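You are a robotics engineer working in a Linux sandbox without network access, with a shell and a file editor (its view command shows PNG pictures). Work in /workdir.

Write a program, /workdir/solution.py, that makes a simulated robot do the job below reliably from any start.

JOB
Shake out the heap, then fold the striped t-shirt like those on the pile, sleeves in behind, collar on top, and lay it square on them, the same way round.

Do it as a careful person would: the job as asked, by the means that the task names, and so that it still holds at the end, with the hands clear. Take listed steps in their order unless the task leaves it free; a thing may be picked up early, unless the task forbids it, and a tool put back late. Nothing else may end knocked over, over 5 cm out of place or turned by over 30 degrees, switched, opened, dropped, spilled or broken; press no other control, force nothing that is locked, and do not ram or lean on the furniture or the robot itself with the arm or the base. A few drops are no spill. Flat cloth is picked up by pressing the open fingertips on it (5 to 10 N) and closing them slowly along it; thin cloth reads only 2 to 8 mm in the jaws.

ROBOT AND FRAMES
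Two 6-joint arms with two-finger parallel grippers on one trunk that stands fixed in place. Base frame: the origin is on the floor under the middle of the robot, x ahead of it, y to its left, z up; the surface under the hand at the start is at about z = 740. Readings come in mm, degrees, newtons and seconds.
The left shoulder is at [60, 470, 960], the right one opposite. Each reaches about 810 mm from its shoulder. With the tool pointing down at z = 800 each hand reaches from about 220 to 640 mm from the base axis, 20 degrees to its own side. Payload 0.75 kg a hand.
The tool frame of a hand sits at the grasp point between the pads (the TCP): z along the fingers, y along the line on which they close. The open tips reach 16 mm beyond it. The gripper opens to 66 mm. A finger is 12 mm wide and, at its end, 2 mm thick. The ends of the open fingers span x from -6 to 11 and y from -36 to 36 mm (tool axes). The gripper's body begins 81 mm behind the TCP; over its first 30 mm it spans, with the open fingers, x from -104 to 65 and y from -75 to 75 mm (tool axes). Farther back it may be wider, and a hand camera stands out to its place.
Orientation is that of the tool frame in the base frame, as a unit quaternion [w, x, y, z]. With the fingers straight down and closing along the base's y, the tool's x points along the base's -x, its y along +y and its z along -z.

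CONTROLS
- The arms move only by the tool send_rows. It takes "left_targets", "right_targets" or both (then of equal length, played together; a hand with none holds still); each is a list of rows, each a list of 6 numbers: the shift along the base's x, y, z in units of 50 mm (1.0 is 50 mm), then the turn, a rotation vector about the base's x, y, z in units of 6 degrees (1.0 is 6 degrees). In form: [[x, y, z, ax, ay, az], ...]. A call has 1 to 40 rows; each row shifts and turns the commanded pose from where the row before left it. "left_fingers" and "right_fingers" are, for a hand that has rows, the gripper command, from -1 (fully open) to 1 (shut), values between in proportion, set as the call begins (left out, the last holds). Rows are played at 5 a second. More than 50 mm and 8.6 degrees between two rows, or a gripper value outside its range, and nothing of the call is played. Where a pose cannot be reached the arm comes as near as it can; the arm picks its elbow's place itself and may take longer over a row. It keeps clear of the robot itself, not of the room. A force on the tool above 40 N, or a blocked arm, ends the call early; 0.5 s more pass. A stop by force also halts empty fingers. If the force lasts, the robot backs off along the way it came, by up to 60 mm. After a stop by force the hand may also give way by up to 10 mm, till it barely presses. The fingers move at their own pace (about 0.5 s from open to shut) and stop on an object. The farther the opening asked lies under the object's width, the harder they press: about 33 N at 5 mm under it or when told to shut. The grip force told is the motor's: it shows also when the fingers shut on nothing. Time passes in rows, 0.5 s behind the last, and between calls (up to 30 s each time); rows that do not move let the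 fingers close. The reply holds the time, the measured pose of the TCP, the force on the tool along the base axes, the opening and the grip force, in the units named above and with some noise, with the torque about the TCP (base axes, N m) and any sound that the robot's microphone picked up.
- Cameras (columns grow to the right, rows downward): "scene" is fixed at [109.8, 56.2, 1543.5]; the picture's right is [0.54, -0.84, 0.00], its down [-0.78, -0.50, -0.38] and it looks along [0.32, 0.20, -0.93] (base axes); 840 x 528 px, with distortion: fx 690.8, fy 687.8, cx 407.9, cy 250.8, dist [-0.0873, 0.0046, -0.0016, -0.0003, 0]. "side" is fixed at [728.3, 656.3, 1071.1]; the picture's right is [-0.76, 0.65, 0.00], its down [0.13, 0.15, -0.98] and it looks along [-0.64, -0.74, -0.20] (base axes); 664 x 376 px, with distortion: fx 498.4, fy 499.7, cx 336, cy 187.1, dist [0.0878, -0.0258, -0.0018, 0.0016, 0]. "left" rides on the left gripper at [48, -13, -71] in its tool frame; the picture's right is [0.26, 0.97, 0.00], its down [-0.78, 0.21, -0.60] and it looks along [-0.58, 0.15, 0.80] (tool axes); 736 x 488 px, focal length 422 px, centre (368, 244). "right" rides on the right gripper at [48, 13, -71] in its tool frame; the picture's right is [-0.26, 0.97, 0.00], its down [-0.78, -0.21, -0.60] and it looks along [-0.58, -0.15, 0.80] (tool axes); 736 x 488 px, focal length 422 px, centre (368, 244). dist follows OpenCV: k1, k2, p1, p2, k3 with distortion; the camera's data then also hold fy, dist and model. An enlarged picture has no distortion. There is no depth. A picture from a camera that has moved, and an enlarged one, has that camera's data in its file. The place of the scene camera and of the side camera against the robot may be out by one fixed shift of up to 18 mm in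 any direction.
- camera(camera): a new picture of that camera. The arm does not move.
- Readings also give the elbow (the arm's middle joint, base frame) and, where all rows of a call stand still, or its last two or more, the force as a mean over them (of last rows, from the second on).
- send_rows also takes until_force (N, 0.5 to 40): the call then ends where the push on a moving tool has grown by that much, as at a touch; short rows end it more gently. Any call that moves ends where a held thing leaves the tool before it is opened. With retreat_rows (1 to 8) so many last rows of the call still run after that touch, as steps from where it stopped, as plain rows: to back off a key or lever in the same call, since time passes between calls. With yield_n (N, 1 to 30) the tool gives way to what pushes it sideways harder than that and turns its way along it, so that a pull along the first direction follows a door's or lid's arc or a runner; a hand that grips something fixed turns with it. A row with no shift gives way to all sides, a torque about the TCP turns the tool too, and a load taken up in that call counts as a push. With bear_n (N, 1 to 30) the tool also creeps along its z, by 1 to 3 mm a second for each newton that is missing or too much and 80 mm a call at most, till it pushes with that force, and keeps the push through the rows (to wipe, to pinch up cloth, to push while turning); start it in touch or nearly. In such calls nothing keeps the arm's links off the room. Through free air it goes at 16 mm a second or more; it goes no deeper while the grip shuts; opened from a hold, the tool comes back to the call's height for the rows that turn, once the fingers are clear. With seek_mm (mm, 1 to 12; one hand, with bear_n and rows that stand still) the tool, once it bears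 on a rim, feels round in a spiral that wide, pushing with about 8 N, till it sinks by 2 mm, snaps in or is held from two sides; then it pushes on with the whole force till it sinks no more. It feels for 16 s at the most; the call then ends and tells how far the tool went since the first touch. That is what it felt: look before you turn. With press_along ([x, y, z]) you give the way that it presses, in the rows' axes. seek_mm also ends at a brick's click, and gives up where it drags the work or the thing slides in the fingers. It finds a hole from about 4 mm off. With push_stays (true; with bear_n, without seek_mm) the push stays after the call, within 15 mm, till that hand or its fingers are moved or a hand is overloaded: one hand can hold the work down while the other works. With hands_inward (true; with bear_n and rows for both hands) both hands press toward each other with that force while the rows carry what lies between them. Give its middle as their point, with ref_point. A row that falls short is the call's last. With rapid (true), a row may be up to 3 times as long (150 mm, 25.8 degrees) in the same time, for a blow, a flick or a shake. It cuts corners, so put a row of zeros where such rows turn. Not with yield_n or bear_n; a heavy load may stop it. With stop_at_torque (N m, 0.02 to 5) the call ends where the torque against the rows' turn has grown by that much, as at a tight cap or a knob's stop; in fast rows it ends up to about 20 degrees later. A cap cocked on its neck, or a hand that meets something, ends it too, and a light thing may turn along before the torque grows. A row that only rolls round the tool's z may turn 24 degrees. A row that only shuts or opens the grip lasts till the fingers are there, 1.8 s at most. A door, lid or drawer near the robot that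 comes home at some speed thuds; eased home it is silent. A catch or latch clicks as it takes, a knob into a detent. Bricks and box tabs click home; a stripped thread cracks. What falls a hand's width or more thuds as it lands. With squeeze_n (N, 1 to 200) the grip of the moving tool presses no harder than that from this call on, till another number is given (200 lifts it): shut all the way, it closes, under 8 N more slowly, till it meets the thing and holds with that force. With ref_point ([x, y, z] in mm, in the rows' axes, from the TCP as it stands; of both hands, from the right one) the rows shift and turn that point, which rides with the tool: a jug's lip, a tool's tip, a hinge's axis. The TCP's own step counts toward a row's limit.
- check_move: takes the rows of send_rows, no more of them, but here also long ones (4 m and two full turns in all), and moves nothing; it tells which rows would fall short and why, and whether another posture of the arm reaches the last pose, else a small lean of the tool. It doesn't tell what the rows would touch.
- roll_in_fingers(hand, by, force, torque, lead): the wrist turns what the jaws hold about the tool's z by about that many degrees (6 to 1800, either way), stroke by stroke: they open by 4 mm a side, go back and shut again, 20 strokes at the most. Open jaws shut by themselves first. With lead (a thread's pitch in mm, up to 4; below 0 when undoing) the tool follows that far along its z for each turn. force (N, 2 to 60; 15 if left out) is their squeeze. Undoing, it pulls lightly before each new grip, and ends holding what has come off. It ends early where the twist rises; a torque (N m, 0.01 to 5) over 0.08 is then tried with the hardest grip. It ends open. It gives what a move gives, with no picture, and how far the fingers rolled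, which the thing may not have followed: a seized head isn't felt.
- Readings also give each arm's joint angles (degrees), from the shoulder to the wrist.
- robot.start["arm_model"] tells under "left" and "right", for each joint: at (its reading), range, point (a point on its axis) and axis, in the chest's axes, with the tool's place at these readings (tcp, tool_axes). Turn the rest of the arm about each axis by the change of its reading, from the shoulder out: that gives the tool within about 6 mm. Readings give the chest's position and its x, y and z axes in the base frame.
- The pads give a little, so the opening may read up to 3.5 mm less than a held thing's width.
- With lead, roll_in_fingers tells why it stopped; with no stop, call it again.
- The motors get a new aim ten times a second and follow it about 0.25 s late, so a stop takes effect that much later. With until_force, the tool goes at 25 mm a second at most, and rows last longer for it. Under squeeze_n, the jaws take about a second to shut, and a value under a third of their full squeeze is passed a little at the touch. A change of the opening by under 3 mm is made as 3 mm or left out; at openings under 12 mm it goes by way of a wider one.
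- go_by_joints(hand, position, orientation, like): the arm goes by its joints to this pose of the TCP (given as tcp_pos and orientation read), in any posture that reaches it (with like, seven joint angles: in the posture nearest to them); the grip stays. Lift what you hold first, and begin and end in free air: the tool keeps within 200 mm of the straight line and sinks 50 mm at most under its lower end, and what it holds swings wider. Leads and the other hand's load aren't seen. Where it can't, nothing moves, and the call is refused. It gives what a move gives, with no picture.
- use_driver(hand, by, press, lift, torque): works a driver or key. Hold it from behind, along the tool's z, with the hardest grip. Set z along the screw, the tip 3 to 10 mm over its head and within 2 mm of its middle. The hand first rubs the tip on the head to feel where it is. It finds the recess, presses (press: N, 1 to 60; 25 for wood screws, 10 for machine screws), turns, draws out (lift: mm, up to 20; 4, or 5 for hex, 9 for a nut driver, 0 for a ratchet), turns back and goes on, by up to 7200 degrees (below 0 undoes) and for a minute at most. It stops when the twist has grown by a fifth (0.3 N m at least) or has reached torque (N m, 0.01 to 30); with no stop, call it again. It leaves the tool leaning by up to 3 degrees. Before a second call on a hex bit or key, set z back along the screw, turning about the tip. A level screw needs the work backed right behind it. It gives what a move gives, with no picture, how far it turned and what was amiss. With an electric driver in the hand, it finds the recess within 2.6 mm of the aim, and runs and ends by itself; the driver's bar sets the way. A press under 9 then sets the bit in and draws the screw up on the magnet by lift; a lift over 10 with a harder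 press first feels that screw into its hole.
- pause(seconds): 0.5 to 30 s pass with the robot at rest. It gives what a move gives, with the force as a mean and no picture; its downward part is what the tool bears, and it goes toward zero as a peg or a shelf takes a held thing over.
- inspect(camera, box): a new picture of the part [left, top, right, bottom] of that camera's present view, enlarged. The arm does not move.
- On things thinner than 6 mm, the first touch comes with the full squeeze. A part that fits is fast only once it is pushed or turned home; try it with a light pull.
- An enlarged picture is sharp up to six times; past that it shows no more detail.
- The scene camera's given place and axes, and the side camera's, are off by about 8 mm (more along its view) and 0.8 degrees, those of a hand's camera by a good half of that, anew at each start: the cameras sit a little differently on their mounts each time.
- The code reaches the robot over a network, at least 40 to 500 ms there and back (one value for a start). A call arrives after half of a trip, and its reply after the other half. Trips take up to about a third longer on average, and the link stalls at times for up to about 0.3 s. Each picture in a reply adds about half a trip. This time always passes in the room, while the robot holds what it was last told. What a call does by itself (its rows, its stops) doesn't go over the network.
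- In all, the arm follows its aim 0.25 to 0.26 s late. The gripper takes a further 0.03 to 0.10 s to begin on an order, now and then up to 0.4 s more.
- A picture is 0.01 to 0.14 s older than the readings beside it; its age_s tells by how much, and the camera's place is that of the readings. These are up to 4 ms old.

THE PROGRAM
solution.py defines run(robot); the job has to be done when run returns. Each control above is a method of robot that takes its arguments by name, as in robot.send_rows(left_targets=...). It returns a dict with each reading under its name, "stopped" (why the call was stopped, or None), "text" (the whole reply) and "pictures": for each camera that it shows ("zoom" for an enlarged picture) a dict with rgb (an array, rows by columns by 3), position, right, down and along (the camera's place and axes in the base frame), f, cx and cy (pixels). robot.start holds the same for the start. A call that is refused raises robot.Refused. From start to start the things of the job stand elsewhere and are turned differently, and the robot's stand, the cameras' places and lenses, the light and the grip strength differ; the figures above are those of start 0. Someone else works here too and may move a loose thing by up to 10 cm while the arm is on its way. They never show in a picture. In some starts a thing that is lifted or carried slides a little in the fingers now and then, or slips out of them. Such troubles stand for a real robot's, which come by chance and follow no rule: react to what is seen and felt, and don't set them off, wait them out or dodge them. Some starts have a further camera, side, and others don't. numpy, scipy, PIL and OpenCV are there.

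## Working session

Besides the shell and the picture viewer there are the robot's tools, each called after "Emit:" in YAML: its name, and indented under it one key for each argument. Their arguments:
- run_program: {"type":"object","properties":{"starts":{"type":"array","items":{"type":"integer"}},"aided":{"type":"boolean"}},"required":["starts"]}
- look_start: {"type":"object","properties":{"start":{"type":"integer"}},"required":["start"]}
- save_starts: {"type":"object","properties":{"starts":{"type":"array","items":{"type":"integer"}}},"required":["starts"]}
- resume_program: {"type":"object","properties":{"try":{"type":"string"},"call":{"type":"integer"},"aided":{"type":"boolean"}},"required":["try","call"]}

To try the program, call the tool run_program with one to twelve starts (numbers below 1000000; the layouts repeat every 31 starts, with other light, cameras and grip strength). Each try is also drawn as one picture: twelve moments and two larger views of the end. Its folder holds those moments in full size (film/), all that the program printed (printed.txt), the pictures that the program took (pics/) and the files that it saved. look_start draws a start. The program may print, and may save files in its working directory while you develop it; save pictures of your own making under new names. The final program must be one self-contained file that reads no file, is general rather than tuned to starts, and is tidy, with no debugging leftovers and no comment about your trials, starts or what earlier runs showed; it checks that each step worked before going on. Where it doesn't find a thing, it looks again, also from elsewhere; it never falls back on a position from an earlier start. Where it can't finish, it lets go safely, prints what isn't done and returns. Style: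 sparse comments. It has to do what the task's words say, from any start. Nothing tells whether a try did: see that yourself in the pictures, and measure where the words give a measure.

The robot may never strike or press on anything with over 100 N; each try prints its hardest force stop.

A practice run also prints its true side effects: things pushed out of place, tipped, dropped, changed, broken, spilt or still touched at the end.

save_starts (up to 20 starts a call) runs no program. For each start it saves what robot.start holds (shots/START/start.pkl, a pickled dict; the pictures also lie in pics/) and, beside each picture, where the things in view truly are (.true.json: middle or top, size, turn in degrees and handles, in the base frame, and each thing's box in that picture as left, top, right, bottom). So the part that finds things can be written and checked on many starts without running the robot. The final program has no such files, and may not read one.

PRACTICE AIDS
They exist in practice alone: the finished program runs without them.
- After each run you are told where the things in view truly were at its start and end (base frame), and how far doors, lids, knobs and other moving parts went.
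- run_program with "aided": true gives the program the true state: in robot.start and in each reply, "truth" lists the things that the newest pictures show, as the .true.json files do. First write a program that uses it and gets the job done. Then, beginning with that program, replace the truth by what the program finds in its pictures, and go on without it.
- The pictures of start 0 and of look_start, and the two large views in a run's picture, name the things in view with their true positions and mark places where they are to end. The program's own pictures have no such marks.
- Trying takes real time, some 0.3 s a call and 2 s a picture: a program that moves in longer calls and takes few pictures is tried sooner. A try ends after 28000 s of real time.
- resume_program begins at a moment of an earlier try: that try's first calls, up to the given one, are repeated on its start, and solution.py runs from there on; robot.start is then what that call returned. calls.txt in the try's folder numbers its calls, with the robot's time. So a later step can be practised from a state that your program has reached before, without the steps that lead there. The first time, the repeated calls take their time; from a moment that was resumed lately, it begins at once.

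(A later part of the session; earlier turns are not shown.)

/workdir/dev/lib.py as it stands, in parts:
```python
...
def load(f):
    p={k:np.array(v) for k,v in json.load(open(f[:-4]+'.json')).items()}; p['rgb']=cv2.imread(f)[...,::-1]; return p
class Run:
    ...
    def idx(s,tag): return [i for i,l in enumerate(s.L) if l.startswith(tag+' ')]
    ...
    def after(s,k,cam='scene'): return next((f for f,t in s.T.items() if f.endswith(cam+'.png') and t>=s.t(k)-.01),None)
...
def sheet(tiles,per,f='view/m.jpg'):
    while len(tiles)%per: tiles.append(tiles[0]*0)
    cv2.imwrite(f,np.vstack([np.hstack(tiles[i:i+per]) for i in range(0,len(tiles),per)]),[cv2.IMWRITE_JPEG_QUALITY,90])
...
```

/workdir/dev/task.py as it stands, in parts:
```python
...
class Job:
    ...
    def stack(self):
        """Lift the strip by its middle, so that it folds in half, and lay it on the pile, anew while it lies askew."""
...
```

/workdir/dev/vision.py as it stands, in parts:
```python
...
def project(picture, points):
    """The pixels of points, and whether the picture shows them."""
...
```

```bash
cd /workdir; cat dev/lays.sh; cat dev/top.py; cat dev/show2.py; cat dev/lib.py; ls runs | tail -14; for d in runs/031_*; do echo $d; grep -E "BUNDLE|TROUBLE" $d/log.txt | cut -c1-170; done
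```

```text
#!/bin/sh
for d in runs/$1_start*; do echo "== ${d#runs/*_start} $(grep -E "^  (aim|marks|back)|^BUNDLE" $d/log.txt | tr '\n' '|' | sed "s/  / /g; s/marks//g; s/'//g; s/left: /L/g; s/right: /R/g; s/collar: /C/g; s/|BUNDLE/\n   B/; s/back ([^)]*) off//g")"; done
"""top.py run: the left hand's picture of the bundle from above, rectified (1.25 mm a pixel), with the pile-sized box."""
import sys,glob,json,cv2,numpy as np,os,re
W=os.getcwd(); os.chdir('/tmp'); exec(open(W+'/dev/core.py').read()+open(W+'/dev/vision.py').read()); os.chdir(W)
def nums(s): return np.array([float(x) for x in re.findall(r'-?\d+\.?\d*',s)])
tiles=[]
for run in sys.argv[1].split(','):
  for d in sorted(glob.glob(f'runs/{run}_*')):
    calls=[l.split() for l in open(d+'/calls.txt') if re.match(r'\s*\d+ ',l)]
    T=dict(zip([f for f in sorted(glob.glob(d+'/pics/*.png')) if '/000_' not in f],[float(c[1]) for c in calls if c[3]=='camera']))
    L=open(d+'/log.txt').read().split('\n'); B=[l for l in L if l.startswith('BUNDLE')]
    if not B: continue
    t=float(re.search(r't=([\d.]+)',[l for l in L if l.startswith('bundle ')][0]).group(1)); f=[f for f in sorted(glob.glob(d+'/pics/*_left.png')) if T.get(f,-9)>t][0]
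    p={k:np.array(v) for k,v in json.load(open(f[:-4]+'.json')).items()}; p['rgb']=cv2.imread(f)[...,::-1]
    n=nums(B[0]); v=View(p,826); m=v.largest(v.shirt,'s'); loc=Frame((0,0),n[2]).local(SPOTS[m]); c=(loc.min(0)+loc.max(0))/2; pile=Frame(Frame((0,0),n[2])(*c),n[2])
    A,Bb=np.meshgrid(np.arange(165,-165,-1.25),np.arange(150,-150,-1.25),indexing='ij'); X=pile.origin+A[...,None]*pile.ahead+Bb[...,None]*pile.left; X[...,2]=826
    u,w,_=project(p,X); im=cv2.remap(cv2.imread(f),u.astype('f4'),w.astype('f4'),cv2.INTER_LINEAR); im=np.clip(im*(215/max(1,np.percentile(im,97))),0,255).astype('u1')
    g=(((X[...,1]+620)/2).astype('f4'),((X[...,0]-176)/2).astype('f4'))
    for mk,col in ((m,(0,255,255)),(v.red,(255,0,255))): cv2.drawContours(im,cv2.findContours(cv2.remap(mk.astype('u1'),*g,cv2.INTER_NEAREST),cv2.RETR_LIST,cv2.CHAIN_APPROX_NONE)[0],-1,col,1)
    cv2.rectangle(im,(44,40),(196,224),(0,255,0),1); cv2.putText(im,d[5:].replace('_start',' '),(2,12),0,0.45,(0,0,0),1); tiles.append(im)
while len(tiles)%6: tiles.append(tiles[0]*0)
cv2.imwrite('view/m.jpg',np.vstack([np.hstack(tiles[i:i+6]) for i in range(0,len(tiles),6)]),[cv2.IMWRITE_JPEG_QUALITY,90])
"""show2.py run starts tags: scene picture nearest before each log tag, rectified and shift-corrected via calls order."""
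import sys,glob,json,cv2,numpy as np,os,re
run,starts,tags=sys.argv[1],sys.argv[2].split(','),sys.argv[3].split(','); per=int(sys.argv[4]) if len(sys.argv)>4 else 1; SC=float(os.environ.get('SC',0.42))
def proj(p,X):
    d=X-p['position']; x=d@p['right']/(d@p['along']); y=d@p['down']/(d@p['along'])
    k=p.get('dist',np.zeros(5)); r2=x*x+y*y; f=1+k[0]*r2+k[1]*r2*r2
    return np.stack([(x*f+2*k[2]*x*y+k[3]*(r2+2*x*x))*p['f']+p['cx'],(y*f+k[2]*(r2+2*y*y)+2*k[3]*x*y)*p.get('fy',p['f'])+p['cy']],-1)
WIN={'heap':(260,-260,745),'first':(260,-260,745),'second':(230,-230,745),'half':(230,-230,745),'strip':(140,-140,750),'crossed':(150,-150,755),'moved':(150,-150,755),'again':(370,60,830),'far':(150,-150,755),'over':(150,-150,755),'placed':(370,60,830),'bundle':(370,60,830),'rolled1':(370,60,830),'rolled2':(370,60,830),'end':(620,260,830)}
rows=[]
for s in starts:
    d=f'runs/{run}_start{s}'; calls=[l.split() for l in open(d+'/calls.txt') if re.match(r'\s*\d+ ',l)]; T=dict(zip([f for f in sorted(glob.glob(d+'/pics/*.png')) if '/000_' not in f],[float(c[1]) for c in calls if c[3]=='camera']))
    L=open(d+'/log.txt').read().split('\n'); ims=[]
    for tag in tags:
        tag,_,cam=tag.partition(':'); cam=cam or 'scene'; y0,y1,z=WIN[tag]; h=int(520*SC); w=int((y0-y1)*SC); x0,x1=690,170
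        if z>800: w=int(h*(y0-y1)/350); x0,x1=530,180
        if z==755: w=int(h*300/370); x0,x1=580,210
        if cam!='scene': w=h
        ts=[float(re.search(r't=([\d.]+)',l).group(1)) for l in L if l.startswith(tag+' ')]
        fs=[f for f in sorted(glob.glob(d+f'/pics/*_{cam}.png')) if ts and 0<=T.get(f,-9)-ts[-1]+.01<3]
        if not fs: ims.append(np.zeros((h,w,3),'u1')); continue
        f=fs[0]; im=cv2.imread(f); p={k:np.array(v) for k,v in json.load(open(f[:-4]+'.json')).items()}
        if cam=='scene':
            X,Y=np.meshgrid(np.linspace(x0,x1,h),np.linspace(y0,y1,w),indexing='ij'); uv=proj(p,np.stack([X,Y,X*0+z],-1)).astype('f4'); im=cv2.remap(im,uv[...,0],uv[...,1],cv2.INTER_AREA)
        else:
            hsv=cv2.cvtColor(im,cv2.COLOR_BGR2HSV); m=cv2.erode(((hsv[...,0]>85)&(hsv[...,0]<115)&(hsv[...,1]>60)&(hsv[...,2]>50)).astype('u1'),np.ones((3,3)))
            y,x=np.nonzero(m); im=cv2.resize(cv2.getRectSubPix(im,(260,260),(float(np.median(x)),float(np.median(y))) if len(x) else (300,200)),(w,h),interpolation=cv2.INTER_AREA)
        im=np.clip(im*(215/max(1,np.percentile(im,97))),0,255).astype('u1')
        if not ims: cv2.putText(im,s,(2,14),0,0.5,(0,0,0),3);cv2.putText(im,s,(2,14),0,0.5,(255,255,255),1)
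        ims.append(im)
    rows.append(np.pad(np.hstack(ims),((0,2),(0,4),(0,0))))
while len(rows)%per: rows.append(rows[0]*0)
cv2.imwrite('view/m.jpg',np.vstack([np.hstack(rows[i:i+per]) for i in range(0,len(rows),per)]),[cv2.IMWRITE_JPEG_QUALITY,88])
import sys,glob,json,cv2,numpy as np,os,re
W=os.getcwd(); os.chdir('/tmp'); exec(open(W+'/dev/core.py').read()+open(W+'/dev/vision.py').read()); os.chdir(W)
def nums(s): return np.array([float(x) for x in re.findall(r'-?\d+\.?\d*|nan',s)])
def load(f):
    p={k:np.array(v) for k,v in json.load(open(f[:-4]+'.json')).items()}; p['rgb']=cv2.imread(f)[...,::-1]; return p
class Run:
    def __init__(s,d):
        s.d=d; s.name=d[5:].replace('_start',' '); s.L=open(d+'/log.txt').read().split('\n')
        calls=[l.split() for l in open(d+'/calls.txt') if re.match(r'\s*\d+ ',l)]
        s.T=dict(zip([f for f in sorted(glob.glob(d+'/pics/*.png')) if '/000_' not in f],[float(c[1]) for c in calls if c[3]=='camera']))
    def idx(s,tag): return [i for i,l in enumerate(s.L) if l.startswith(tag+' ')]
    def t(s,k): return float(re.search(r't=([\d.]+)',s.L[k]).group(1))
    def after(s,k,cam='scene'): return next((f for f,t in s.T.items() if f.endswith(cam+'.png') and t>=s.t(k)-.01),None)
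    def last(s,k,pre): return next((l for l in s.L[k::-1] if l.startswith(pre)),None)
    def next(s,k,pre): return next((l for l in s.L[k:] if l.startswith(pre)),None)
def frame(l,z=TABLE): n=nums(re.search(r'\(([^)]*@[^)]*)\)',l).group(1)); return Frame(n,n[2],z)
def runs(spec): return [Run(d) for r in spec.split(',') for d in sorted(glob.glob(f'runs/{r}_*')) if os.path.exists(d+'/log.txt')]
def rectify(p,fr,z,ah,le,step,shift=(0,0)):
    A,B=np.meshgrid(np.arange(ah[1],ah[0],-step),np.arange(le[1],le[0],-step),indexing='ij'); X=fr.origin+A[...,None]*fr.ahead+B[...,None]*fr.left; X[...,2]=z
    g=(((X[...,1]+620)/2).astype('f4'),((X[...,0]-176)/2).astype('f4')); X[...,:2]-=shift
    u,w,_=project(p,X); im=cv2.remap(np.ascontiguousarray(p['rgb'][...,::-1]),u.astype('f4'),w.astype('f4'),cv2.INTER_LINEAR)
    return np.clip(im*(215/max(1,np.percentile(im,97))),0,255).astype('u1'),g
def sheet(tiles,per,f='view/m.jpg'):
    while len(tiles)%per: tiles.append(tiles[0]*0)
    cv2.imwrite(f,np.vstack([np.hstack(tiles[i:i+per]) for i in range(0,len(tiles),per)]),[cv2.IMWRITE_JPEG_QUALITY,90])
def label(im,s,y=12): cv2.putText(im,s,(2,y),0,0.42,(0,0,0),3); cv2.putText(im,s,(2,y),0,0.42,(255,255,255),1)
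030_start197
030_start198
031_start200
031_start201
031_start204
031_start205
031_start209
031_start210
031_start212
031_start213
031_start217
031_start220
031_start221
031_start224
runs/031_start200
BUNDLE (309,216 @-3.6) size [234. 197.] bare [0. 0.] [-0. -0.] collar 2.3800422791245026 fill 0.87
TROUBLE spread the hem's corners are still folded under
BUNDLE (325,216 @-2.2) size [228. 200.] bare [0. 0.] [-0. -0.] collar 8.031541034971884 fill 0.91
runs/031_start201
BUNDLE (336,228 @3.1) size [229. 198.] bare [0. 0.] [0. 0.] collar -7.770611118113635 fill 0.88
TROUBLE spread the hem's corners are still folded under
TROUBLE fetch_pile a move was cut short (stopped in row 20 (left hand): the force on the tool passed its limit at 40 N (the readings are from after the stop); the command
BUNDLE (337,242 @5.5) size [229. 187.] bare [0. 0.] [-0. -0.] collar -11.433214977149177 fill 0.92
runs/031_start204
BUNDLE (331,219 @1.7) size [218. 184.] bare [0. 0.] [-0. -0.] collar 2.5466560996953724 fill 0.87
TROUBLE shake_out a move was cut short (stopped in row 5 (right hand): the held thing left the tool; the commanded pose is now the measured one)
TROUBLE spread the hem's corners are still folded under
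BUNDLE (336,237 @3.9) size [211. 183.] bare [0. 0.] [ 3. -0.] collar 5.902784354591738 fill 0.92
runs/031_start205
TROUBLE fetch_pile a move was cut short (stopped in row 24 (left hand): the force on the tool passed its limit at 40 N (the readings are from after the stop); the command
BUNDLE (322,220 @-3.9) size [229. 188.] bare [0. 0.] [ 0. -0.] collar -12.911466688285266 fill 0.91
TROUBLE shake_out the cloth slipped from the fingers
TROUBLE shake_out the fingers did not catch the cloth
TROUBLE shake_out a move was cut short (stopped in row 5 (left hand): the force on the tool passed its limit at 40 N (the readings are from after the stop) (hand on the o
TROUBLE shake_out a move was cut short (stopped in row 3 (right hand): the force on the tool passed its limit at 40 N (the readings are from after the stop) (hand on the 
TROUBLE spread the hem's corners are still folded under
TROUBLE spread the hem does not lie open
runs/031_start209
BUNDLE (315,239 @-9.4) size [213. 195.] bare [0. 0.] [ 7. -0.] collar 12.561328492904916 fill 0.89
TROUBLE fold_side the fingers did not catch the cloth
BUNDLE (326,250 @-10.0) size [260. 203.] bare [0. 0.] [-0. -0.] collar None fill 0.80
runs/031_start210
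BUNDLE (335,231 @2.2) size [222. 206.] bare [-9.  0.] [ 0. -0.] collar -10.458433624234896 fill 0.89
TROUBLE spread the hem's corners are still folded under
BUNDLE (330,244 @2.6) size [234. 209.] bare [0. 0.] [-0. -0.] collar -11.940475546063357 fill 0.88
runs/031_start212
BUNDLE (327,247 @0.9) size [231. 209.] bare [0. 0.] [ 0. -0.] collar 14.231757645175648 fill 0.84
TROUBLE fold_side a move was cut short (out of reach)
TROUBLE fold_side the fingers did not catch the cloth
TROUBLE spread the hem does not lie open
TROUBLE shake_out the fingers did not catch the cloth
TROUBLE spread the hem does not lie open
runs/031_start213
BUNDLE (343,198 @8.3) size [213. 186.] bare [0. 0.] [ 0. -0.] collar 7.53222872323018 fill 0.89
TROUBLE spread the hem's corners are still folded under
TROUBLE fetch_pile a move was cut short (stopped in row 9 (left hand): the force on the tool passed its limit at 40 N (the readings are from after the stop); the commande
BUNDLE (340,227 @10.8) size [209. 190.] bare [0. 0.] [ 4. -0.] collar -7.319394094455173 fill 0.89
TROUBLE put_pile_back a move was cut short (stopped in row 15 (left hand): the force on the tool passed its limit at 40 N (the readings are from after the stop); the comm
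TROUBLE put_pile_back a move was cut short (stopped in row 9 (left hand): the force on the tool passed its limit at 40 N (the readings are from after the stop); the comma
runs/031_start217
TROUBLE stack a move was cut short (out of reach)
TROUBLE stack the shirt is not folded to a straight strip
TROUBLE spread the hem's corners are still folded under
TROUBLE spread the hem does not lie open
TROUBLE spread the shirt does not lie flat
TROUBLE spread the shirt does not lie flat
TROUBLE fold_side a move was cut short (out of reach)
TROUBLE fold_side the fingers did not catch the cloth
runs/031_start220
BUNDLE (326,224 @-8.7) size [240. 191.] bare [0. 0.] [-0. -0.] collar 7.064159378141323 fill 0.91
BUNDLE (325,229 @-6.1) size [235. 198.] bare [0. 0.] [ 0. -0.] collar 21.597690315029766 fill 0.88
runs/031_start221
TROUBLE shake_out a move was cut short (stopped in row 4 (right hand): the held thing left the tool; the commanded pose is now the measured one)
TROUBLE spread the hem does not lie open
TROUBLE spread a move was cut short (stopped in row 16 (left hand): the force on the tool passed its limit at 40 N (the readings are from after the stop) (hand on the oth
TROUBLE spread a move was cut short (stopped in row 16 (right hand): the force on the tool passed its limit at 40 N (the readings are from after the stop) (hand on the ot
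TROUBLE spread a move was cut short (stopped in row 16 (left hand): the force on the tool passed its limit at 41 N (the readings are from after the stop) (hand on the oth
TROUBLE spread the hem does not lie open
TROUBLE spread the hem does not lie open
runs/031_start224
TROUBLE stack the shirt is not in sight
TROUBLE stack the shirt is not in sight
TROUBLE make_room the pile is not in sight
TROUBLE make_room the pile is not in sight
TROUBLE make_room the pile is not in sight
TROUBLE make_room the pile is not in sight
TROUBLE make_room the pile is not in sight
TROUBLE make_room the pile is not in sight
TROUBLE make_room the pile is not in sight
TROUBLE make_room the pile is not in sight
TROUBLE make_room the pile is not in sight
TROUBLE put_pile_back the pile is not in sight
TROUBLE put_pile_back the pile is not in sight
TROUBLE put_pile_back the pile is not in sight
```

```bash
cd /workdir; python3 dev/top.py 031; cp view/m.jpg view/top31.jpg; dev/lays.sh 031 | cut -c1-330
```

```text
== 200  aim 0 0|  {C3, L3, R10} end 112
   B (309,216 @-3.6) size [234. 197.] bare [0. 0.] [-0. -0.] collar 2.3800422791245026 fill 0.87| aim 0 0| aim 0 0|  {C13, L5, R8} end 108| aim -5 -8|  {C15, L5, R5} end 109| aim -9 -17|  {C3, L-2, R-8} end 112|BUNDLE (325,216 @-2.2) size [228. 200.] bare [0. 0.] [-0. -0.] collar 8.031541034971884 fill 0.91|  [-15. -4.  0.]|
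== 201  aim 0 0|  {C2, L4, R5} end 130
   B (336,228 @3.1) size [229. 198.] bare [0. 0.] [0. 0.] collar -7.770611118113635 fill 0.88| aim 0 0| aim 0 0|  {C-3, L3, R6} end 127|BUNDLE (337,242 @5.5) size [229. 187.] bare [0. 0.] [-0. -0.] collar -11.433214977149177 fill 0.92|  [25. 3. 0.]|  [ 3. 10. 0.]|
== 204  aim 0 0|  {L-6, R-2} end 106
   B (331,219 @1.7) size [218. 184.] bare [0. 0.] [-0. -0.] collar 2.5466560996953724 fill 0.87| aim 0 0| aim 0 0|  {L-8, R-2} end 101|BUNDLE (336,237 @3.9) size [211. 183.] bare [0. 0.] [ 3. -0.] collar 5.902784354591738 fill 0.92|  [-10.  6.  0.]|
== 205  aim 0 0|  {L-4, R8} end 108
   B (322,220 @-3.9) size [229. 188.] bare [0. 0.] [ 0. -0.] collar -12.911466688285266 fill 0.91| aim 0 0|  [ 7. -4. 0.]|
== 209  aim 0 0|  {C20, L6, R19} end 101| aim -10 -14|  {C12, L-2, R3} end 102
   B (315,239 @-9.4) size [213. 195.] bare [0. 0.] [ 7. -0.] collar 12.561328492904916 fill 0.89| aim 0 0| aim 0 0|  {L15, R-5} end 125|BUNDLE (326,250 @-10.0) size [260. 203.] bare [0. 0.] [-0. -0.] collar None fill 0.80|  [33. 21. 0.]|  [22. 10. 0.]|
== 210  aim 0 0|  {C4, L6, R9} end 125
   B (335,231 @2.2) size [222. 206.] bare [-9. 0.] [ 0. -0.] collar -10.458433624234896 fill 0.89| aim 0 0| aim 0 0|  {C0, L3, R4} end 116|BUNDLE (330,244 @2.6) size [234. 209.] bare [0. 0.] [-0. -0.] collar -11.940475546063357 fill 0.88|  [-29. -10.  0.]|  [ 8. 34. 0.]|  [ -7. -25.  0.]|
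== 212  aim 0 0|  {C2, L3, R-16} end 113| aim 8 -0|  {C-6, L-2, R-23} end 114| aim 19 5|  {C5, L2, R-19} end 117
   B (327,247 @0.9) size [231. 209.] bare [0. 0.] [ 0. -0.] collar 14.231757645175648 fill 0.84| aim 0 0|  [6. 4. 0.]|
== 213  aim 0 0|  {C11, L2, R2} end 114
   B (343,198 @8.3) size [213. 186.] bare [0. 0.] [ 0. -0.] collar 7.53222872323018 fill 0.89| aim 0 0| aim 0 0|  {C-8, L-5, R-6} end 103|BUNDLE (340,227 @10.8) size [209. 190.] bare [0. 0.] [ 4. -0.] collar -7.319394094455173 fill 0.89|  [-11. -37.  0.]|  [ 3. -35.  0.]|  [-6. 7. 0.]|
== 217   [2. 8. 0.]|
== 220  aim 0 0|  {C3, L-2, R15} end 115
   B (326,224 @-8.7) size [240. 191.] bare [0. 0.] [-0. -0.] collar 7.064159378141323 fill 0.91| aim 0 0| aim 0 0|  {C33, L0, R7} end 110| aim -3 -17|  {C20, L-6, R-6} end 110|BUNDLE (325,229 @-6.1) size [235. 198.] bare [0. 0.] [ 0. -0.] collar 21.597690315029766 fill 0.88|  [ 28. -20.  0.]|  [19. 24. 0.]|  [ 2. -5. 0.]|
== 221 
== 224  aim -9 0|
```

View /workdir/view/top31.jpg

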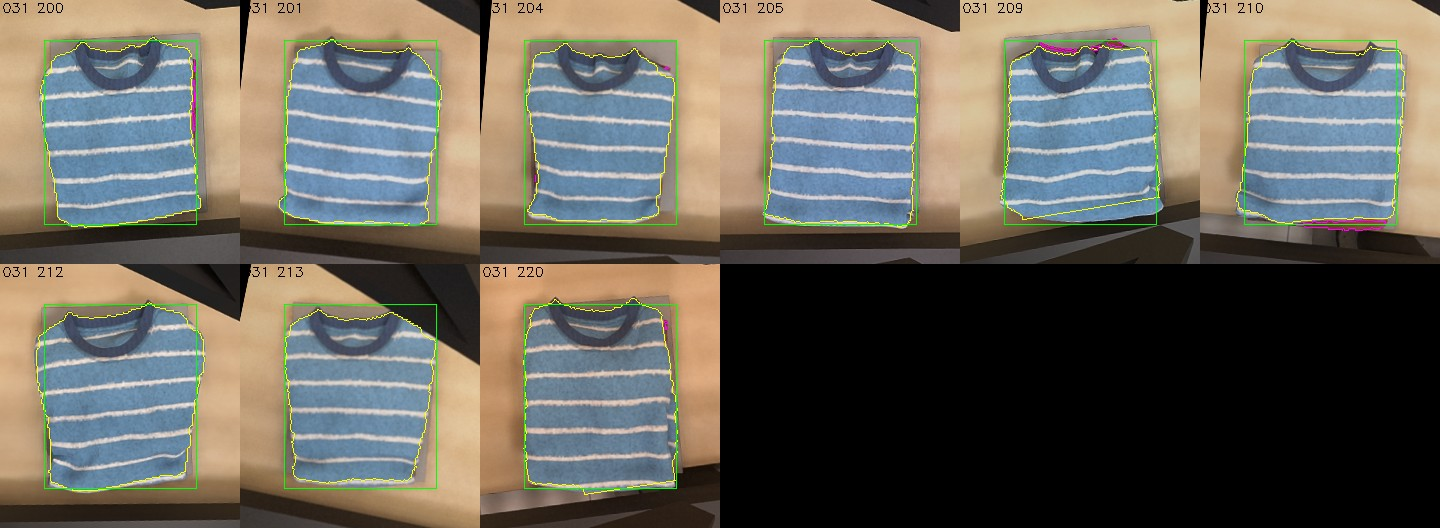

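```bash
cd /workdir; head -60 runs/031_start217/log.txt | cut -c1-260
```

```text
  pile None (378,495 @5.3) None
heap t=6.8 real=12 l:[ 332.  561. 1073.] e[ 2.  1. -7.] F[8. 2. 1.] w65.9 r:[ 334. -560. 1073.] e[ 4. -0. -7.] F[12. -4.  4.] w65.9
  ends {'left': array([386., 258., 740.]), 'right': array([440.,  22., 740.])} (np.float64(-194.0), np.float64(414.0)) 29096
  peek left [386. 258. 740.] [ 3. 21.  0.]
  peek right [440.  22. 740.] [ 4. 25.  0.]
  grips {'left': (array([398., 254., 740.]), (-70.23518754997238, 20)), 'right': (array([441.,  73., 740.]), (71.37056971814441, 32))}
!! t=15.7 real=48 l:[398. 251. 744.] e[ 5. -6. 11.] F[-2.  1.  0.] w40.1 r:[442.  75. 747.] e[ 5.  8. 14.] F[-2. -2.  1.] w39.9
    ['stopped in row 8 (left hand): the force on the tool passed its limit at 45 N (the readings are from after the stop); the commanded pose is now the measured one']
shut t=21.5 real=127 l:[398. 251. 745.] e[-0. -1.  0.] F[1. 1. 0.] w2.9 r:[442.  75. 748.] e[0. 0. 0.] F[-1. -1.  0.] w3.4
laid t=32.5 real=317 l:[532. 210. 773.] e[-3. -1.  1.] F[-16.   8.   3.] w2.9 r:[ 532. -194.  783.] e[-3.  5. 11.] F[-18.  -8.   3.] w3.4
first t=38.4 real=353 l:[ 335.  557. 1073.] e[ 5. -3. -7.] F[ 1.  0. -8.] w50.4 r:[ 337. -555. 1083.] e[7. 5. 3.] F[ 2. -0. -9.] w50.0
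  corners {'left': array([228., 130., 740.]), 'right': array([ 238., -166.,  740.])} 99168.0 (np.float64(-196.0), np.float64(416.0))
  peek left [228. 130. 740.] [ 1. 13.  0.]
  peek right [ 238. -166.  740.] [22.  8.  0.]
  shift [11. 11.]
  grips {'left': (array([243., 123., 740.]), (5.902522228010014, -6)), 'right': (array([ 270., -136.,  740.]), (5.902522228010014, 0))}
press t=45.5 real=371 l:[243. 122. 744.] e[ 0. -1. 11.] F[-7. 10. 19.] w39.3 r:[ 269. -136.  747.] e[-0.  0. 14.] F[-6. -8.  6.] w39.9
shut t=51.2 real=448 l:[245. 117. 744.] e[ 2. -6. 11.] F[-5.  4. 14.] w4.2 r:[ 271. -134.  747.] e[ 1.  2. 14.] F[-6. -6.  3.] w3.6
laid t=65.9 real=646 l:[239. 132. 766.] e[5. 0. 4.] F[-6. 10.  2.] w3.8 r:[ 239. -129.  778.] e[ 5.  3. 16.] F[-4. -8.  3.] w3.4
  outline (642,-26 @-3.9) hem 218.0 [157. 159. 159. 203. 163.] [-154. -158. -158. -176. -161.]
second t=72.0 real=675 l:[ 333.  559. 1080.] e[ 3. -1.  0.] F[-10.  -4.  -9.] w34.9 r:[ 333. -556. 1093.] e[ 3.  4. 13.] F[-10.   4. -10.] w35.5
  shirt (641,-34 @-5.1) -8.089427494953533
  grips {'left': (array([608.,  50., 740.]), (-35.08087907230171, 32)), 'right': (array([273.,  79., 740.]), (-5.080879072301711, 6))}
press t=78.9 real=701 l:[618.  46. 747.] e[11. -3. 14.] F[ 7. -5. 10.] w34.2 r:[277.  82. 745.] e[ 5.  2. 12.] F[-0. -1.  6.] w33.6
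shut t=84.7 real=830 l:[615.  42. 747.] e[ 7. -8. 14.] F[ 9. -9. 10.] w5.9 r:[277.  82. 745.] e[ 5.  2. 12.] F[-2. -1.  4.] w4.4
under t=89.9 real=909 l:[605.  39. 749.] e[-2. -5. -9.] F[ 18. -15.  -2.] w2.7 r:[279.  74. 771.] e[ 7. -0. 13.] F[3. 6. 4.] w4.0
half t=97.1 real=946 l:[ 337.  557. 1074.] e[ 7. -3. -6.] F[ 1.  0. -8.] w21.8 r:[ 334. -553. 1093.] e[ 4.  7. 13.] F[-10.   4. -10.] w22.1
  wide 103.78599014651451
  grips {'left': (array([258., -80., 740.]), (-5.080879072301711, 2)), 'right': (array([ 594., -110.,  740.]), (-0.08087907230171076, 32))}
press t=102.7 real=955 l:[260. -84. 745.] e[ 1. -4. 12.] F[  5. -15.  15.] w33.6 r:[ 597. -109.  749.] e[ 3.  1. 16.] F[-7. -7.  8.] w34.0
shut t=108.5 real=1029 l:[261. -85. 745.] e[ 3. -5. 12.] F[-0. -1. 11.] w5.9 r:[ 598. -108.  749.] e[ 4.  2. 16.] F[-5. -3.  9.] w2.9
under t=113.5 real=1087 l:[264. -74. 756.] e[ 5.  1. -2.] F[  3. -10.   3.] w2.3 r:[ 598. -102.  770.] e[ 4.  3. 12.] F[-6. -2.  3.] w2.9
half t=120.5 real=1119 l:[ 331.  554. 1081.] e[ 1. -6.  1.] F[-9. -4. -9.] w22.5 r:[ 338. -555. 1086.] e[8. 5. 6.] F[ 2.  1. -9.] w21.8
  wide 87.76202868329199
  outline (632,-39 @-6.5) hem 216.0 [84. 80. 69. 83. 84.] [-83. -80. -76. -79. -84.]
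strip t=122.0 real=1122 l:[ 331.  556. 1081.] e[ 1. -4.  1.] F[-7. -2. -6.] w22.5 r:[ 336. -557. 1087.] e[6. 3. 7.] F[ 6. -1. -3.] w21.8
  pile None (390,506 @5.2) None
  pile [ 390.  506. 1151.] (372,502 @7.8) None
  push (390,506 @5.2) travel -285 turn -5 drift -63 offset 40 -> (340,218 @0.0)
pushed t=141.4 real=1148 l:[350. 328. 743.] e[-3.  2. -3.] F[-5.  5.  3.] w65.9 r:[ 335. -558. 1091.] e[ 5.  2. 11.] F[ 5. -0.  0.] w21.8
  pile None (318,223 @-8.2) None
  outline (632,-39 @-6.5) hem 216.0 [84. 80. 69. 83. 84.] [-83. -81. -77. -79. -84.]
  grips {'left': (array([414.,  41., 740.]), (83.5134383346656, -5)), 'right': (array([401., -67., 740.]), (-96.4865616653344, -28))}
press t=155.6 real=1175 l:[416.  41. 746.] e[ 3. -0. 13.] F[-11.  14.  20.] w61.5 r:[404. -66. 749.] e[ 3.  0. 16.] F[ 1. -1.  6.] w61.9
shut t=161.4 real=1268 l:[419.  37. 746.] e[ 5. -3. 13.] F[ 1. -1. 17.] w6.7 r:[403. -66. 747.] e[ 2.  1. 14.] F[-3. -2.  4.] w2.1
press t=165.3 real=1345 l:[419.  37. 746.] e[ 5. -3. 13.] F[ 1. -1. 17.] w6.7 r:[403. -66. 746.] e[ 1.  1. 17.] F[-2. -2.  7.] w65.9
shut t=167.5 real=1383 l:[419.  37. 746.] e[ 5. -3. 13.] F[ 1. -0. 16.] w6.5 r:[403. -65. 745.] e[ 2.  2. 16.] F[-8. -6.  7.] w6.9
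up t=170.4 real=1427 l:[ 464.   28. 1040.] e[  2.  -1. -35.] F[-1. -1. -6.] w6.3 r:[ 456.  -60. 1060.] e[  5.   7. -15.] F[-0.  1. -9.] w6.9
!! t=172.3 real=1451 l:[ 451.  186. 1069.] e[ 12. -68.  24.] F[15. -7.  3.] w6.3 r:[ 439.   87. 1091.] e[ 13. -72.  46.] F[-6. -8. -3.] w6.9
    ['right hand out of reach, approached as far as the arm can: row 5 (row 5: the arm is stretched; short by 12.0 mm and 1.0 degrees)']
TROUBLE stack a move was cut short (out of reach)
  outline (478,-2 @2.3) hem 252.0 [nan nan 61. 83. 93.] [ nan  nan -75. -77. -91.]
TROUBLE stack the shirt is not folded to a straight strip
  pile None (301,230 @-4.5) None
  push (301,230 @-4.5) travel 155 turn 4 drift -6 offset 13 -> (301,385 @-0.0)
pushed t=213.1 real=1689 l:[313. 271. 745.] e[ 2. -6. -1.] F[  8. -12.   7.] w65.9 r:[ 330. -560. 1076.] e[ 0. -0. -4.] F[2. 0. 1.] w44.7
  pile None (319,378 @-5.3) None
heap t=222.3 real=1723 l:[ 328.  559. 1078.] e[-2. -1. -2.] F[-7. -3. -8.] w65.9 r:[ 330. -560. 1076.] e[ 0. -0. -4.] F[ 2.  0. -0.] w44.7
  ends {'left': array([457., 257., 740.]), 'right': array([426.,  86., 740.])} (np.float64(-184.0), np.float64(290.0)) 34860
  peek left [457. 257. 740.] [-4.  1.  0.]
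```

```bash
cd /workdir; head -24 runs/031_start221/log.txt | cut -c1-300; echo ......; grep -n -B22 -m1 "TROUBLE" runs/031_start224/log.txt | cut -c1-260
```

```text
  pile None (377,494 @-15.6) None
heap t=6.4 real=11 l:[ 333.  560. 1073.] e[ 3.  0. -7.] F[9. 2. 3.] w66.0 r:[ 334. -561. 1072.] e[ 4. -1. -8.] F[12. -4.  4.] w66.0
  ends {'left': array([342., 246., 740.]), 'right': array([494.,  58., 740.])} (np.float64(-234.0), np.float64(404.0)) 29212
  peek left [342. 246. 740.] [ 5. -9.  0.]
  grips {'left': (array([365., 219., 740.]), (-44.2713870050393, 20)), 'right': (array([485.,  71., 740.]), (62.1893212581229, 32))}
press t=15.0 real=50 l:[369. 217. 746.] e[ 8. -6. 13.] F[ 1.  3. 24.] w40.0 r:[488.  71. 746.] e[ 6.  5. 13.] F[17. 19. 10.] w40.0
shut t=20.7 real=159 l:[368. 214. 746.] e[ 7. -9. 13.] F[ 1.  0. 20.] w7.5 r:[490.  68. 746.] e[ 8.  2. 13.] F[ 4.  2. 10.] w2.7
!! t=22.8 real=195 l:[357. 227. 831.] e[ -73.   22. -359.] F[-2.  1. -0.] w4.4 r:[476.  49. 813.] e[  46.  254. -377.] F[10. 12.  2.] w0.0
    ['stopped in row 4 (right hand): the held thing left the tool; the commanded pose is now the measured one']
TROUBLE shake_out a move was cut short (stopped in row 4 (right hand): the held thing left the tool; the commanded pose is now the measured one)
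heap t=35.4 real=248 l:[ 330.  559. 1079.] e[ 0. -1. -1.] F[ 2. -0.  5.] w44.5 r:[ 330. -559. 1080.] e[-0.  1.  0.] F[1. 1. 7.] w45.2
  ends {'left': array([471., 235., 740.]), 'right': array([492.,  67., 740.])} (np.float64(-234.0), np.float64(404.0)) 32060
  peek left [471. 235. 740.] [-38.  12.   0.]
  peek left [433. 247. 740.] [ 4. -4.  0.]
  grips {'left': (array([419., 225., 740.]), (-65.0, 20)), 'right': (array([442.,  97., 740.]), (60.0, 32))}
press t=45.5 real=294 l:[422. 222. 745.] e[ 8. -6. 12.] F[ 3. -0. 23.] w29.8 r:[443. 100. 749.] e[ 4.  8. 16.] F[10. 14. 13.] w30.3
shut t=51.1 real=461 l:[420. 220. 746.] e[ 6. -8. 13.] F[ 2. -4. 21.] w7.7 r:[446.  97. 748.] e[ 7.  5. 15.] F[ 4.  3. 12.] w3.1
laid t=61.4 real=603 l:[606.  68. 763.] e[-9.  3. -9.] F[-19.  11.   5.] w2.4 r:[605. -67. 764.] e[-10.  -2.  -8.] F[-21. -10.   5.] w2.7
first t=67.3 real=650 l:[ 328.  559. 1069.] e[ -2.  -1. -11.] F[ 1. -1. -8.] w49.8 r:[ 333. -557. 1069.] e[  3.   3. -11.] F[ 0.  0. -8.] w50.3
  corners {'left': array([372.,  44., 740.]), 'right': array([334., -33., 740.])} 47664.0 (np.float64(-234.0), np.float64(406.0))
  peek left [372.  44. 740.] [23.  7.  0.]
  peek right [334. -33. 740.] [ 2. -4.  0.]
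TROUBLE spread the hem does not lie open
!! t=73.8 real=660 l:[353.  70. 784.] e[   3.   26. -196.] F[ -2.  23. -16.] w45.1 r:[309. -36. 788.] e[-4. -3. -2.] F[ -8. -16.   8.] w45.2
......
39-shut t=129.9 real=1063 l:[269. -82. 737.] e[ 2. -0.  4.] F[-2.  6. 10.] w2.5 r:[604. -61. 751.] e[ 5.  6. 18.] F[ 2.  2. 16.] w2.2
40-under t=134.4 real=1123 l:[267. -70. 748.] e[ -0.   6. -10.] F[  5. -14.   0.] w2.5 r:[591. -57. 749.] e[-7.  6. -9.] F[20. 14.  2.] w2.0
41-half t=141.8 real=1164 l:[ 328.  556. 1077.] e[-2. -4. -3.] F[-8. -3. -9.] w22.4 r:[ 333. -559. 1070.] e[  3.   1. -10.] F[ 1. -1. -7.] w22.1
42-  wide 78.56601091003407
43-  outline (626,33 @2.9) hem 207.84999999999997 [50. 75. 77. 78. 85.] [-88. -85. -78. -78. -86.]
44-strip t=142.9 real=1167 l:[ 328.  557. 1078.] e[-2. -3. -2.] F[-8. -4. -8.] w22.4 r:[ 332. -560. 1071.] e[ 2. -0. -9.] F[ 2.  1. -7.] w22.1
45-  pile None None None
46-  pile [ 380.  520. 1150.] (319,406 @3.7) None
47-  pile [ 319.  406. 1151.] (340,397 @3.6) None
48-  push (340,397 @3.6) travel -169 turn -4 drift -5 offset 10 -> (340,228 @-0.0)
49-pushed t=160.9 real=1190 l:[344. 339. 741.] e[-4.  3. -5.] F[-8.  6.  6.] w65.8 r:[ 332. -561. 1075.] e[ 2. -1. -5.] F[ 4. -1. -1.] w22.1
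50-  pile None None None
51-  pile [ 380.  520. 1150.] (339,254 @3.2) None
52-  pile [ 339.  254. 1151.] (356,252 @4.4) None
53-  outline (626,33 @2.9) hem 206.0 [50. 75. 77. 78. 84.] [-88. -85. -78. -78. -86.]
54-  grips {'left': (array([398.,  76., 740.]), (92.89563268752613, -5)), 'right': (array([403., -32., 740.]), (-87.10436731247387, -28))}
55-press t=181.2 real=1222 l:[400.  75. 740.] e[ 3. -1.  7.] F[-3.  4. 15.] w61.6 r:[405. -28. 747.] e[ 2.  4. 14.] F[-10. -10.  18.] w61.6
56-shut t=186.8 real=1321 l:[401.  73. 739.] e[ 4. -2.  6.] F[-4.  6. 13.] w7.6 r:[406. -25. 746.] e[ 3.  7. 13.] F[-6. -6. 15.] w6.7
57-up t=189.7 real=1372 l:[ 450.   71. 1045.] e[  2.  -1. -30.] F[-1. -0. -8.] w7.0 r:[ 454.  -19. 1042.] e[  1.   5. -33.] F[-0.  1. -7.] w6.4
58-over t=192.7 real=1414 l:[ 470.  300. 1038.] e[-0. -0. -7.] F[ 6. -1.  4.] w7.0 r:[ 472.  207. 1034.] e[ -1.   3. -11.] F[-15. -10.   5.] w6.2
59-  aim -9 0
60-placed t=196.5 real=1467 l:[262. 304. 835.] e[ 1.  2. -4.] F[11. -3. -4.] w7.0 r:[270. 186. 837.] e[ 0. -2. -8.] F[-10. -26.  -1.] w6.2
61:TROUBLE stack the shirt is not in sight
```

```bash
cd /workdir; python3 - <<'E'
exec(open('dev/lib.py').read())
r=Run('runs/031_start224'); k=r.idx('placed')[0]; f=r.after(k); print(f)
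k2=r.idx('strip')[0]; f2=r.after(k2)
r2=Run('runs/031_start221'); f3=r2.after(r2.idx('heap')[0],'left'); f4=[f for f in r2.T if f.endswith('scene.png')]
ims=[cv2.resize(cv2.imread(x),(630,396)) for x in (f2,f,f4[1],f4[2])]
sheet(ims,2)
E
```

```text
runs/031_start224/pics/114_scene.png
```

View /workdir/view/m.jpg

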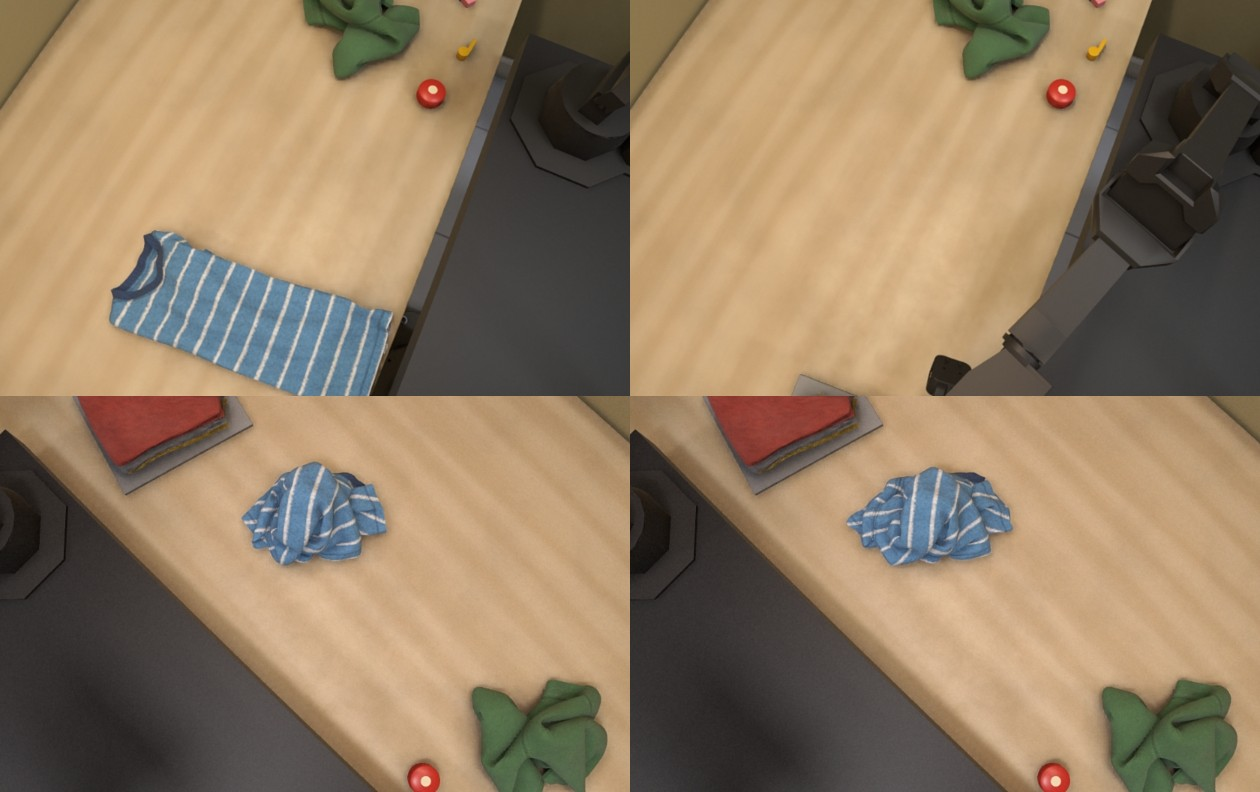

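```bash
cd /workdir; python3 - <<'E'
exec(open('dev/lib.py').read())
import pickle
# coverage of the stacking place by the scene camera over all known starts
fs=sorted(set(glob.glob('runs/*/pics/000_scene.json'))|set(glob.glob('shots/*/pics/*scene.json')))
seen={}
for f in fs:
    s=int(re.search(r'(?:start|shots/)(\d+)',f).group(1))
    if s in seen: continue
    p={k:np.array(v) for k,v in json.load(open(f)).items()}; im=cv2.imread(f[:-5]+'.png')
    if im is None: continue
    p['rgb']=im
    A,B=np.meshgrid(np.linspace(-114,114,20),np.linspace(-94,94,20))
    P=np.stack([335+A,230+B,A*0+811],-1); 
    seen[s]=project(p,P)[2].mean()
v=np.array(list(seen.values())); print(len(v),[(t,round((v<t).mean(),3)) for t in (0.05,0.2,0.35,0.5,0.7,0.9)])
print(sorted([(round(c,2),s) for s,c in seen.items() if c<0.6]))
E
grep -l "pile None None" runs/0[23]*/log.txt | wc -l; ls -d runs/02[3-9]* runs/03* | wc -l
```

```text
120 [(0.05, np.float64(0.008)), (0.2, np.float64(0.008)), (0.35, np.float64(0.017)), (0.5, np.float64(0.025)), (0.7, np.float64(0.025)), (0.9, np.float64(0.067))]
[(np.float64(0.0), 224), (np.float64(0.31), 34), (np.float64(0.48), 29)]
14
91
```

```bash
cd /workdir; ls runs/031_start200 runs/031_start200/film; tail -5 runs/031_start200/printed.txt; ls runs/031_start200/pics | tail -3; ls -t runs | head -3; ls /workdir; ls shots | head -40 | tr '\n' ' '; python3 -c "
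import json,glob
f=sorted(glob.glob('shots/*/pics/*scene.true.json'))[0]; d=json.load(open(f)); print(f); 
for t in (d if isinstance(d,list) else d.get('things',d)): 
    if 't-shirt' in t['name'] or 'board' in t['name']: print(t)
" | cut -c1-700
```

```text
runs/031_start200:
calls.txt
film
film.png
log.txt
pics
printed.txt
solution.py

runs/031_start200/film:
00_0s.png
01_43s.png
02_77s.png
03_117s.png
04_147s.png
05_203s.png
06_261s.png
07_339s.png
08_383s.png
09_406s.png
10_433s.png
11_477s.png
spread: the hem's corners are still folded under
242_left.png
249_left.json
249_left.png
031_start217
031_start212
031_start200
dev
log.txt
pics
runs
shots
solution.py
start0
view
0 1 10 11 12 13 14 15 16 17 18 19 2 20 21 22 23 24 25 26 27 28 29 3 30 31 32 33 34 35 36 37 38 39 4 5 6 7 8 9 shots/0/pics/000_scene.true.json
{'name': 'striped t-shirt', 'centre': [434.0, 156.0, 772.0], 'corners': [[352.0, 234.0, 744.0], [445.0, 29.0, 748.0], [516.0, 85.0, 742.0], [394.0, 272.0, 743.0]], 'top_z': 851.0, 'own_corners': [[356.0, 174.0, 741.0], [428.0, 161.0, 741.0], [453.0, 47.0, 741.0], [403.0, 246.0, 741.0]], 'lies_open': 0.21, 'neck': [507.0, 110.0, 745.0], 'box': [362, 168, 555, 312]}
{'name': 'folded red t-shirt', 'centre': [388.0, 506.0, 801.0], 'size': [189.0, 229.0, 21.0], 'yaw': -84.0, 'tilt': 0, 'foot_top_z': [790.0, 811.0], 'box': [100, 39, 301, 213]}
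{'name': 'folded grey t-shirt', 'centre': [395.0, 507.0, 780.0], 'size': [189.0, 229.0, 21.0], 'yaw': -83.0, 'tilt': 0, 'foot_top_z': [767.0, 792.0], 'box': [109, 98, 304, 221]}
{'name': 'folded yellow t-shirt', 'centre': [391.0, 507.0, 759.0], 'size': [189.0, 229.0, 21.0], 'yaw': -85.0, 'tilt': 0, 'foot_top_z': [749.0, 770.0], 'box': [129, 107, 306, 225]}
{'name': 't-shirt board', 'centre': [392.0, 506.0, 744.0], 'size': [215.0, 255.0, 9.0], 'yaw': -84.0, 'tilt': 0, 'foot_top_z': [740.0, 749.0], 'box': [91, 50, 332, 253]}
```

```bash
cd /workdir; for s in 205 201 213; do echo == $s; grep -n -B4 -A4 -E "TROUBLE (fetch_pile|put_pile)" runs/031_start$s/log.txt | grep -v -E "outline|strip t" | cut -c1-240; done
```

```text
== 205
44-  pile None (336,450 @-3.0) None
45-  push (336,450 @-3.0) travel -244 turn 3 drift 6 offset -7 -> (336,206 @0.0)
46-!! t=153.7 real=1290 l:[328. 332. 742.] e[-4. 18. -4.] F[  7. -12.   0.] w66.1 r:[ 332. -561. 1075.] e[ 2. -1. -5.] F[-2.  0. -2.] w21.8
47-    ['stopped in row 24 (left hand): the force on the tool passed its limit at 40 N (the readings are from after the stop); the commanded pose is now the measured one']
48:TROUBLE fetch_pile a move was cut short (stopped in row 24 (left hand): the force on the tool passed its limit at 40 N (the readings are from after the stop); the commanded pose is now the measured one)
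51-  pile None (322,220 @-3.9) None
== 201
123-  pile None (326,386 @4.4) None
124-  push (326,386 @4.4) travel -172 turn -4 drift -2 offset 8 -> (330,214 @0.0)
125-!! t=447.5 real=3250 l:[338. 349. 741.] e[ 1. 26. -5.] F[ 3. -2. -1.] w65.8 r:[ 332. -558. 1073.] e[ 2.  2. -7.] F[ 2. -2.  4.] w21.6
126-    ['stopped in row 20 (left hand): the force on the tool passed its limit at 40 N (the readings are from after the stop); the commanded pose is now the measured one']
127:TROUBLE fetch_pile a move was cut short (stopped in row 20 (left hand): the force on the tool passed its limit at 40 N (the readings are from after the stop); the commanded pose is now the measured one)
130-  pile None (337,242 @5.5) None
== 213
125-  pile None (328,347 @4.0) None
126-  push (328,347 @4.0) travel -129 turn -4 drift -2 offset 10 -> (330,218 @-0.0)
127-!! t=423.5 real=2786 l:[329. 507. 741.] e[-10. 181.  -5.] F[ 2. -1.  1.] w65.9 r:[ 335. -559. 1074.] e[ 5.  1. -6.] F[-2.  1. -1.] w22.2
128-    ['stopped in row 9 (left hand): the force on the tool passed its limit at 40 N (the readings are from after the stop); the commanded pose is now the measured one']
129:TROUBLE fetch_pile a move was cut short (stopped in row 9 (left hand): the force on the tool passed its limit at 40 N (the readings are from after the stop); the commanded pose is now the measured one)
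132-  pile None (328,347 @4.0) None
133-  push (328,347 @4.0) travel -129 turn -4 drift -2 offset 10 -> (330,218 @-0.0)
--
149-pushed t=493.7 real=3149 l:[364. 414. 741.] e[ 0. -6. -5.] F[ 11. -11.  -0.] w65.5 r:[ 328. -562. 1075.] e[-2. -2. -5.] F[-2.  1. -2.] w27.0
150-  push (333,525 @18.1) travel -121 turn 7 drift 3 offset -15 -> (381,414 @25.3)
151-!! t=507.8 real=3206 l:[305. 554. 742.] e[-17.  48.  -4.] F[ 2. -0. -1.] w65.9 r:[ 328. -562. 1075.] e[-2. -2. -5.] F[-3.  2. -3.] w27.0
152-    ['stopped in row 15 (left hand): the force on the tool passed its limit at 40 N (the readings are from after the stop); the commanded pose is now the measured one']
153:TROUBLE put_pile_back a move was cut short (stopped in row 15 (left hand): the force on the tool passed its limit at 40 N (the readings are from after the stop); the commanded pose is now the measured one)
154-  pile None (364,447 @35.1) None
155-  push (364,447 @35.1) travel -38 turn -10 drift -2 offset 69 -> (381,414 @25.3)
156-pushed t=524.7 real=3254 l:[390. 544. 742.] e[-5.  4. -4.] F[-13.   0.   6.] w65.9 r:[ 330. -561. 1076.] e[-0. -1. -4.] F[-3.  0. -3.] w45.1
157-  pile [ 381.  414. 1151.] (402,412 @25.3) None
--
160-pushed t=542.6 real=3340 l:[375. 369. 741.] e[ 2. -8. -5.] F[ 14. -11.  -2.] w65.5 r:[ 330. -560. 1077.] e[-0. -0. -3.] F[-1.  1.  0.] w45.1
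161-  push (354,488 @25.3) travel -45 turn 0 drift 9 offset -19 -> (381,451 @25.3)
162-!! t=555.6 real=3365 l:[286. 592. 742.] e[-34.  49.  -4.] F[-0. -6.  2.] w65.9 r:[ 330. -560. 1076.] e[ 0. -0. -4.] F[-2.  0. -2.] w45.1
163-    ['stopped in row 9 (left hand): the force on the tool passed its limit at 40 N (the readings are from after the stop); the commanded pose is now the measured one']
164:TROUBLE put_pile_back a move was cut short (stopped in row 9 (left hand): the force on the tool passed its limit at 40 N (the readings are from after the stop); the commanded pose is now the measured one)
165-  pile None (366,489 @32.8) None
166-  push (366,489 @32.8) travel -73 turn -8 drift -17 offset 61 -> (386,417 @25.3)
167-pushed t=573.1 real=3413 l:[385. 539. 742.] e[-4.  2. -4.] F[-2.  2.  4.] w65.9 r:[ 330. -560. 1077.] e[ 0. -0. -3.] F[-1.  0.  0.] w45.1
168-  pile [ 381.  414. 1151.] (416,414 @25.3) None
```

```bash
cd /workdir; python3 - <<'E'
exec(open('dev/lib.py').read())
r=Run('runs/031_start205'); fs=[f for f in r.T if f.endswith('scene.png')]
k=r.idx('strip')[0]; i=fs.index(r.after(k)); 
pick=[fs[0],fs[i+1],fs[i+2],r.after(r.idx('bundle')[0]),r.after(r.idx('heap')[1]),fs[-1]]
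print([(f[-13:],r.T[f]) for f in pick])
ims=[cv2.resize(cv2.imread(x),(504,317)) for x in pick]
sheet(ims,3)
E
```

```text
[('005_scene.png', 5.2), ('075_scene.png', 124.0), ('086_scene.png', 142.9), ('115_scene.png', 191.4), ('141_scene.png', 241.3), ('295_scene.png', 496.2)]
```

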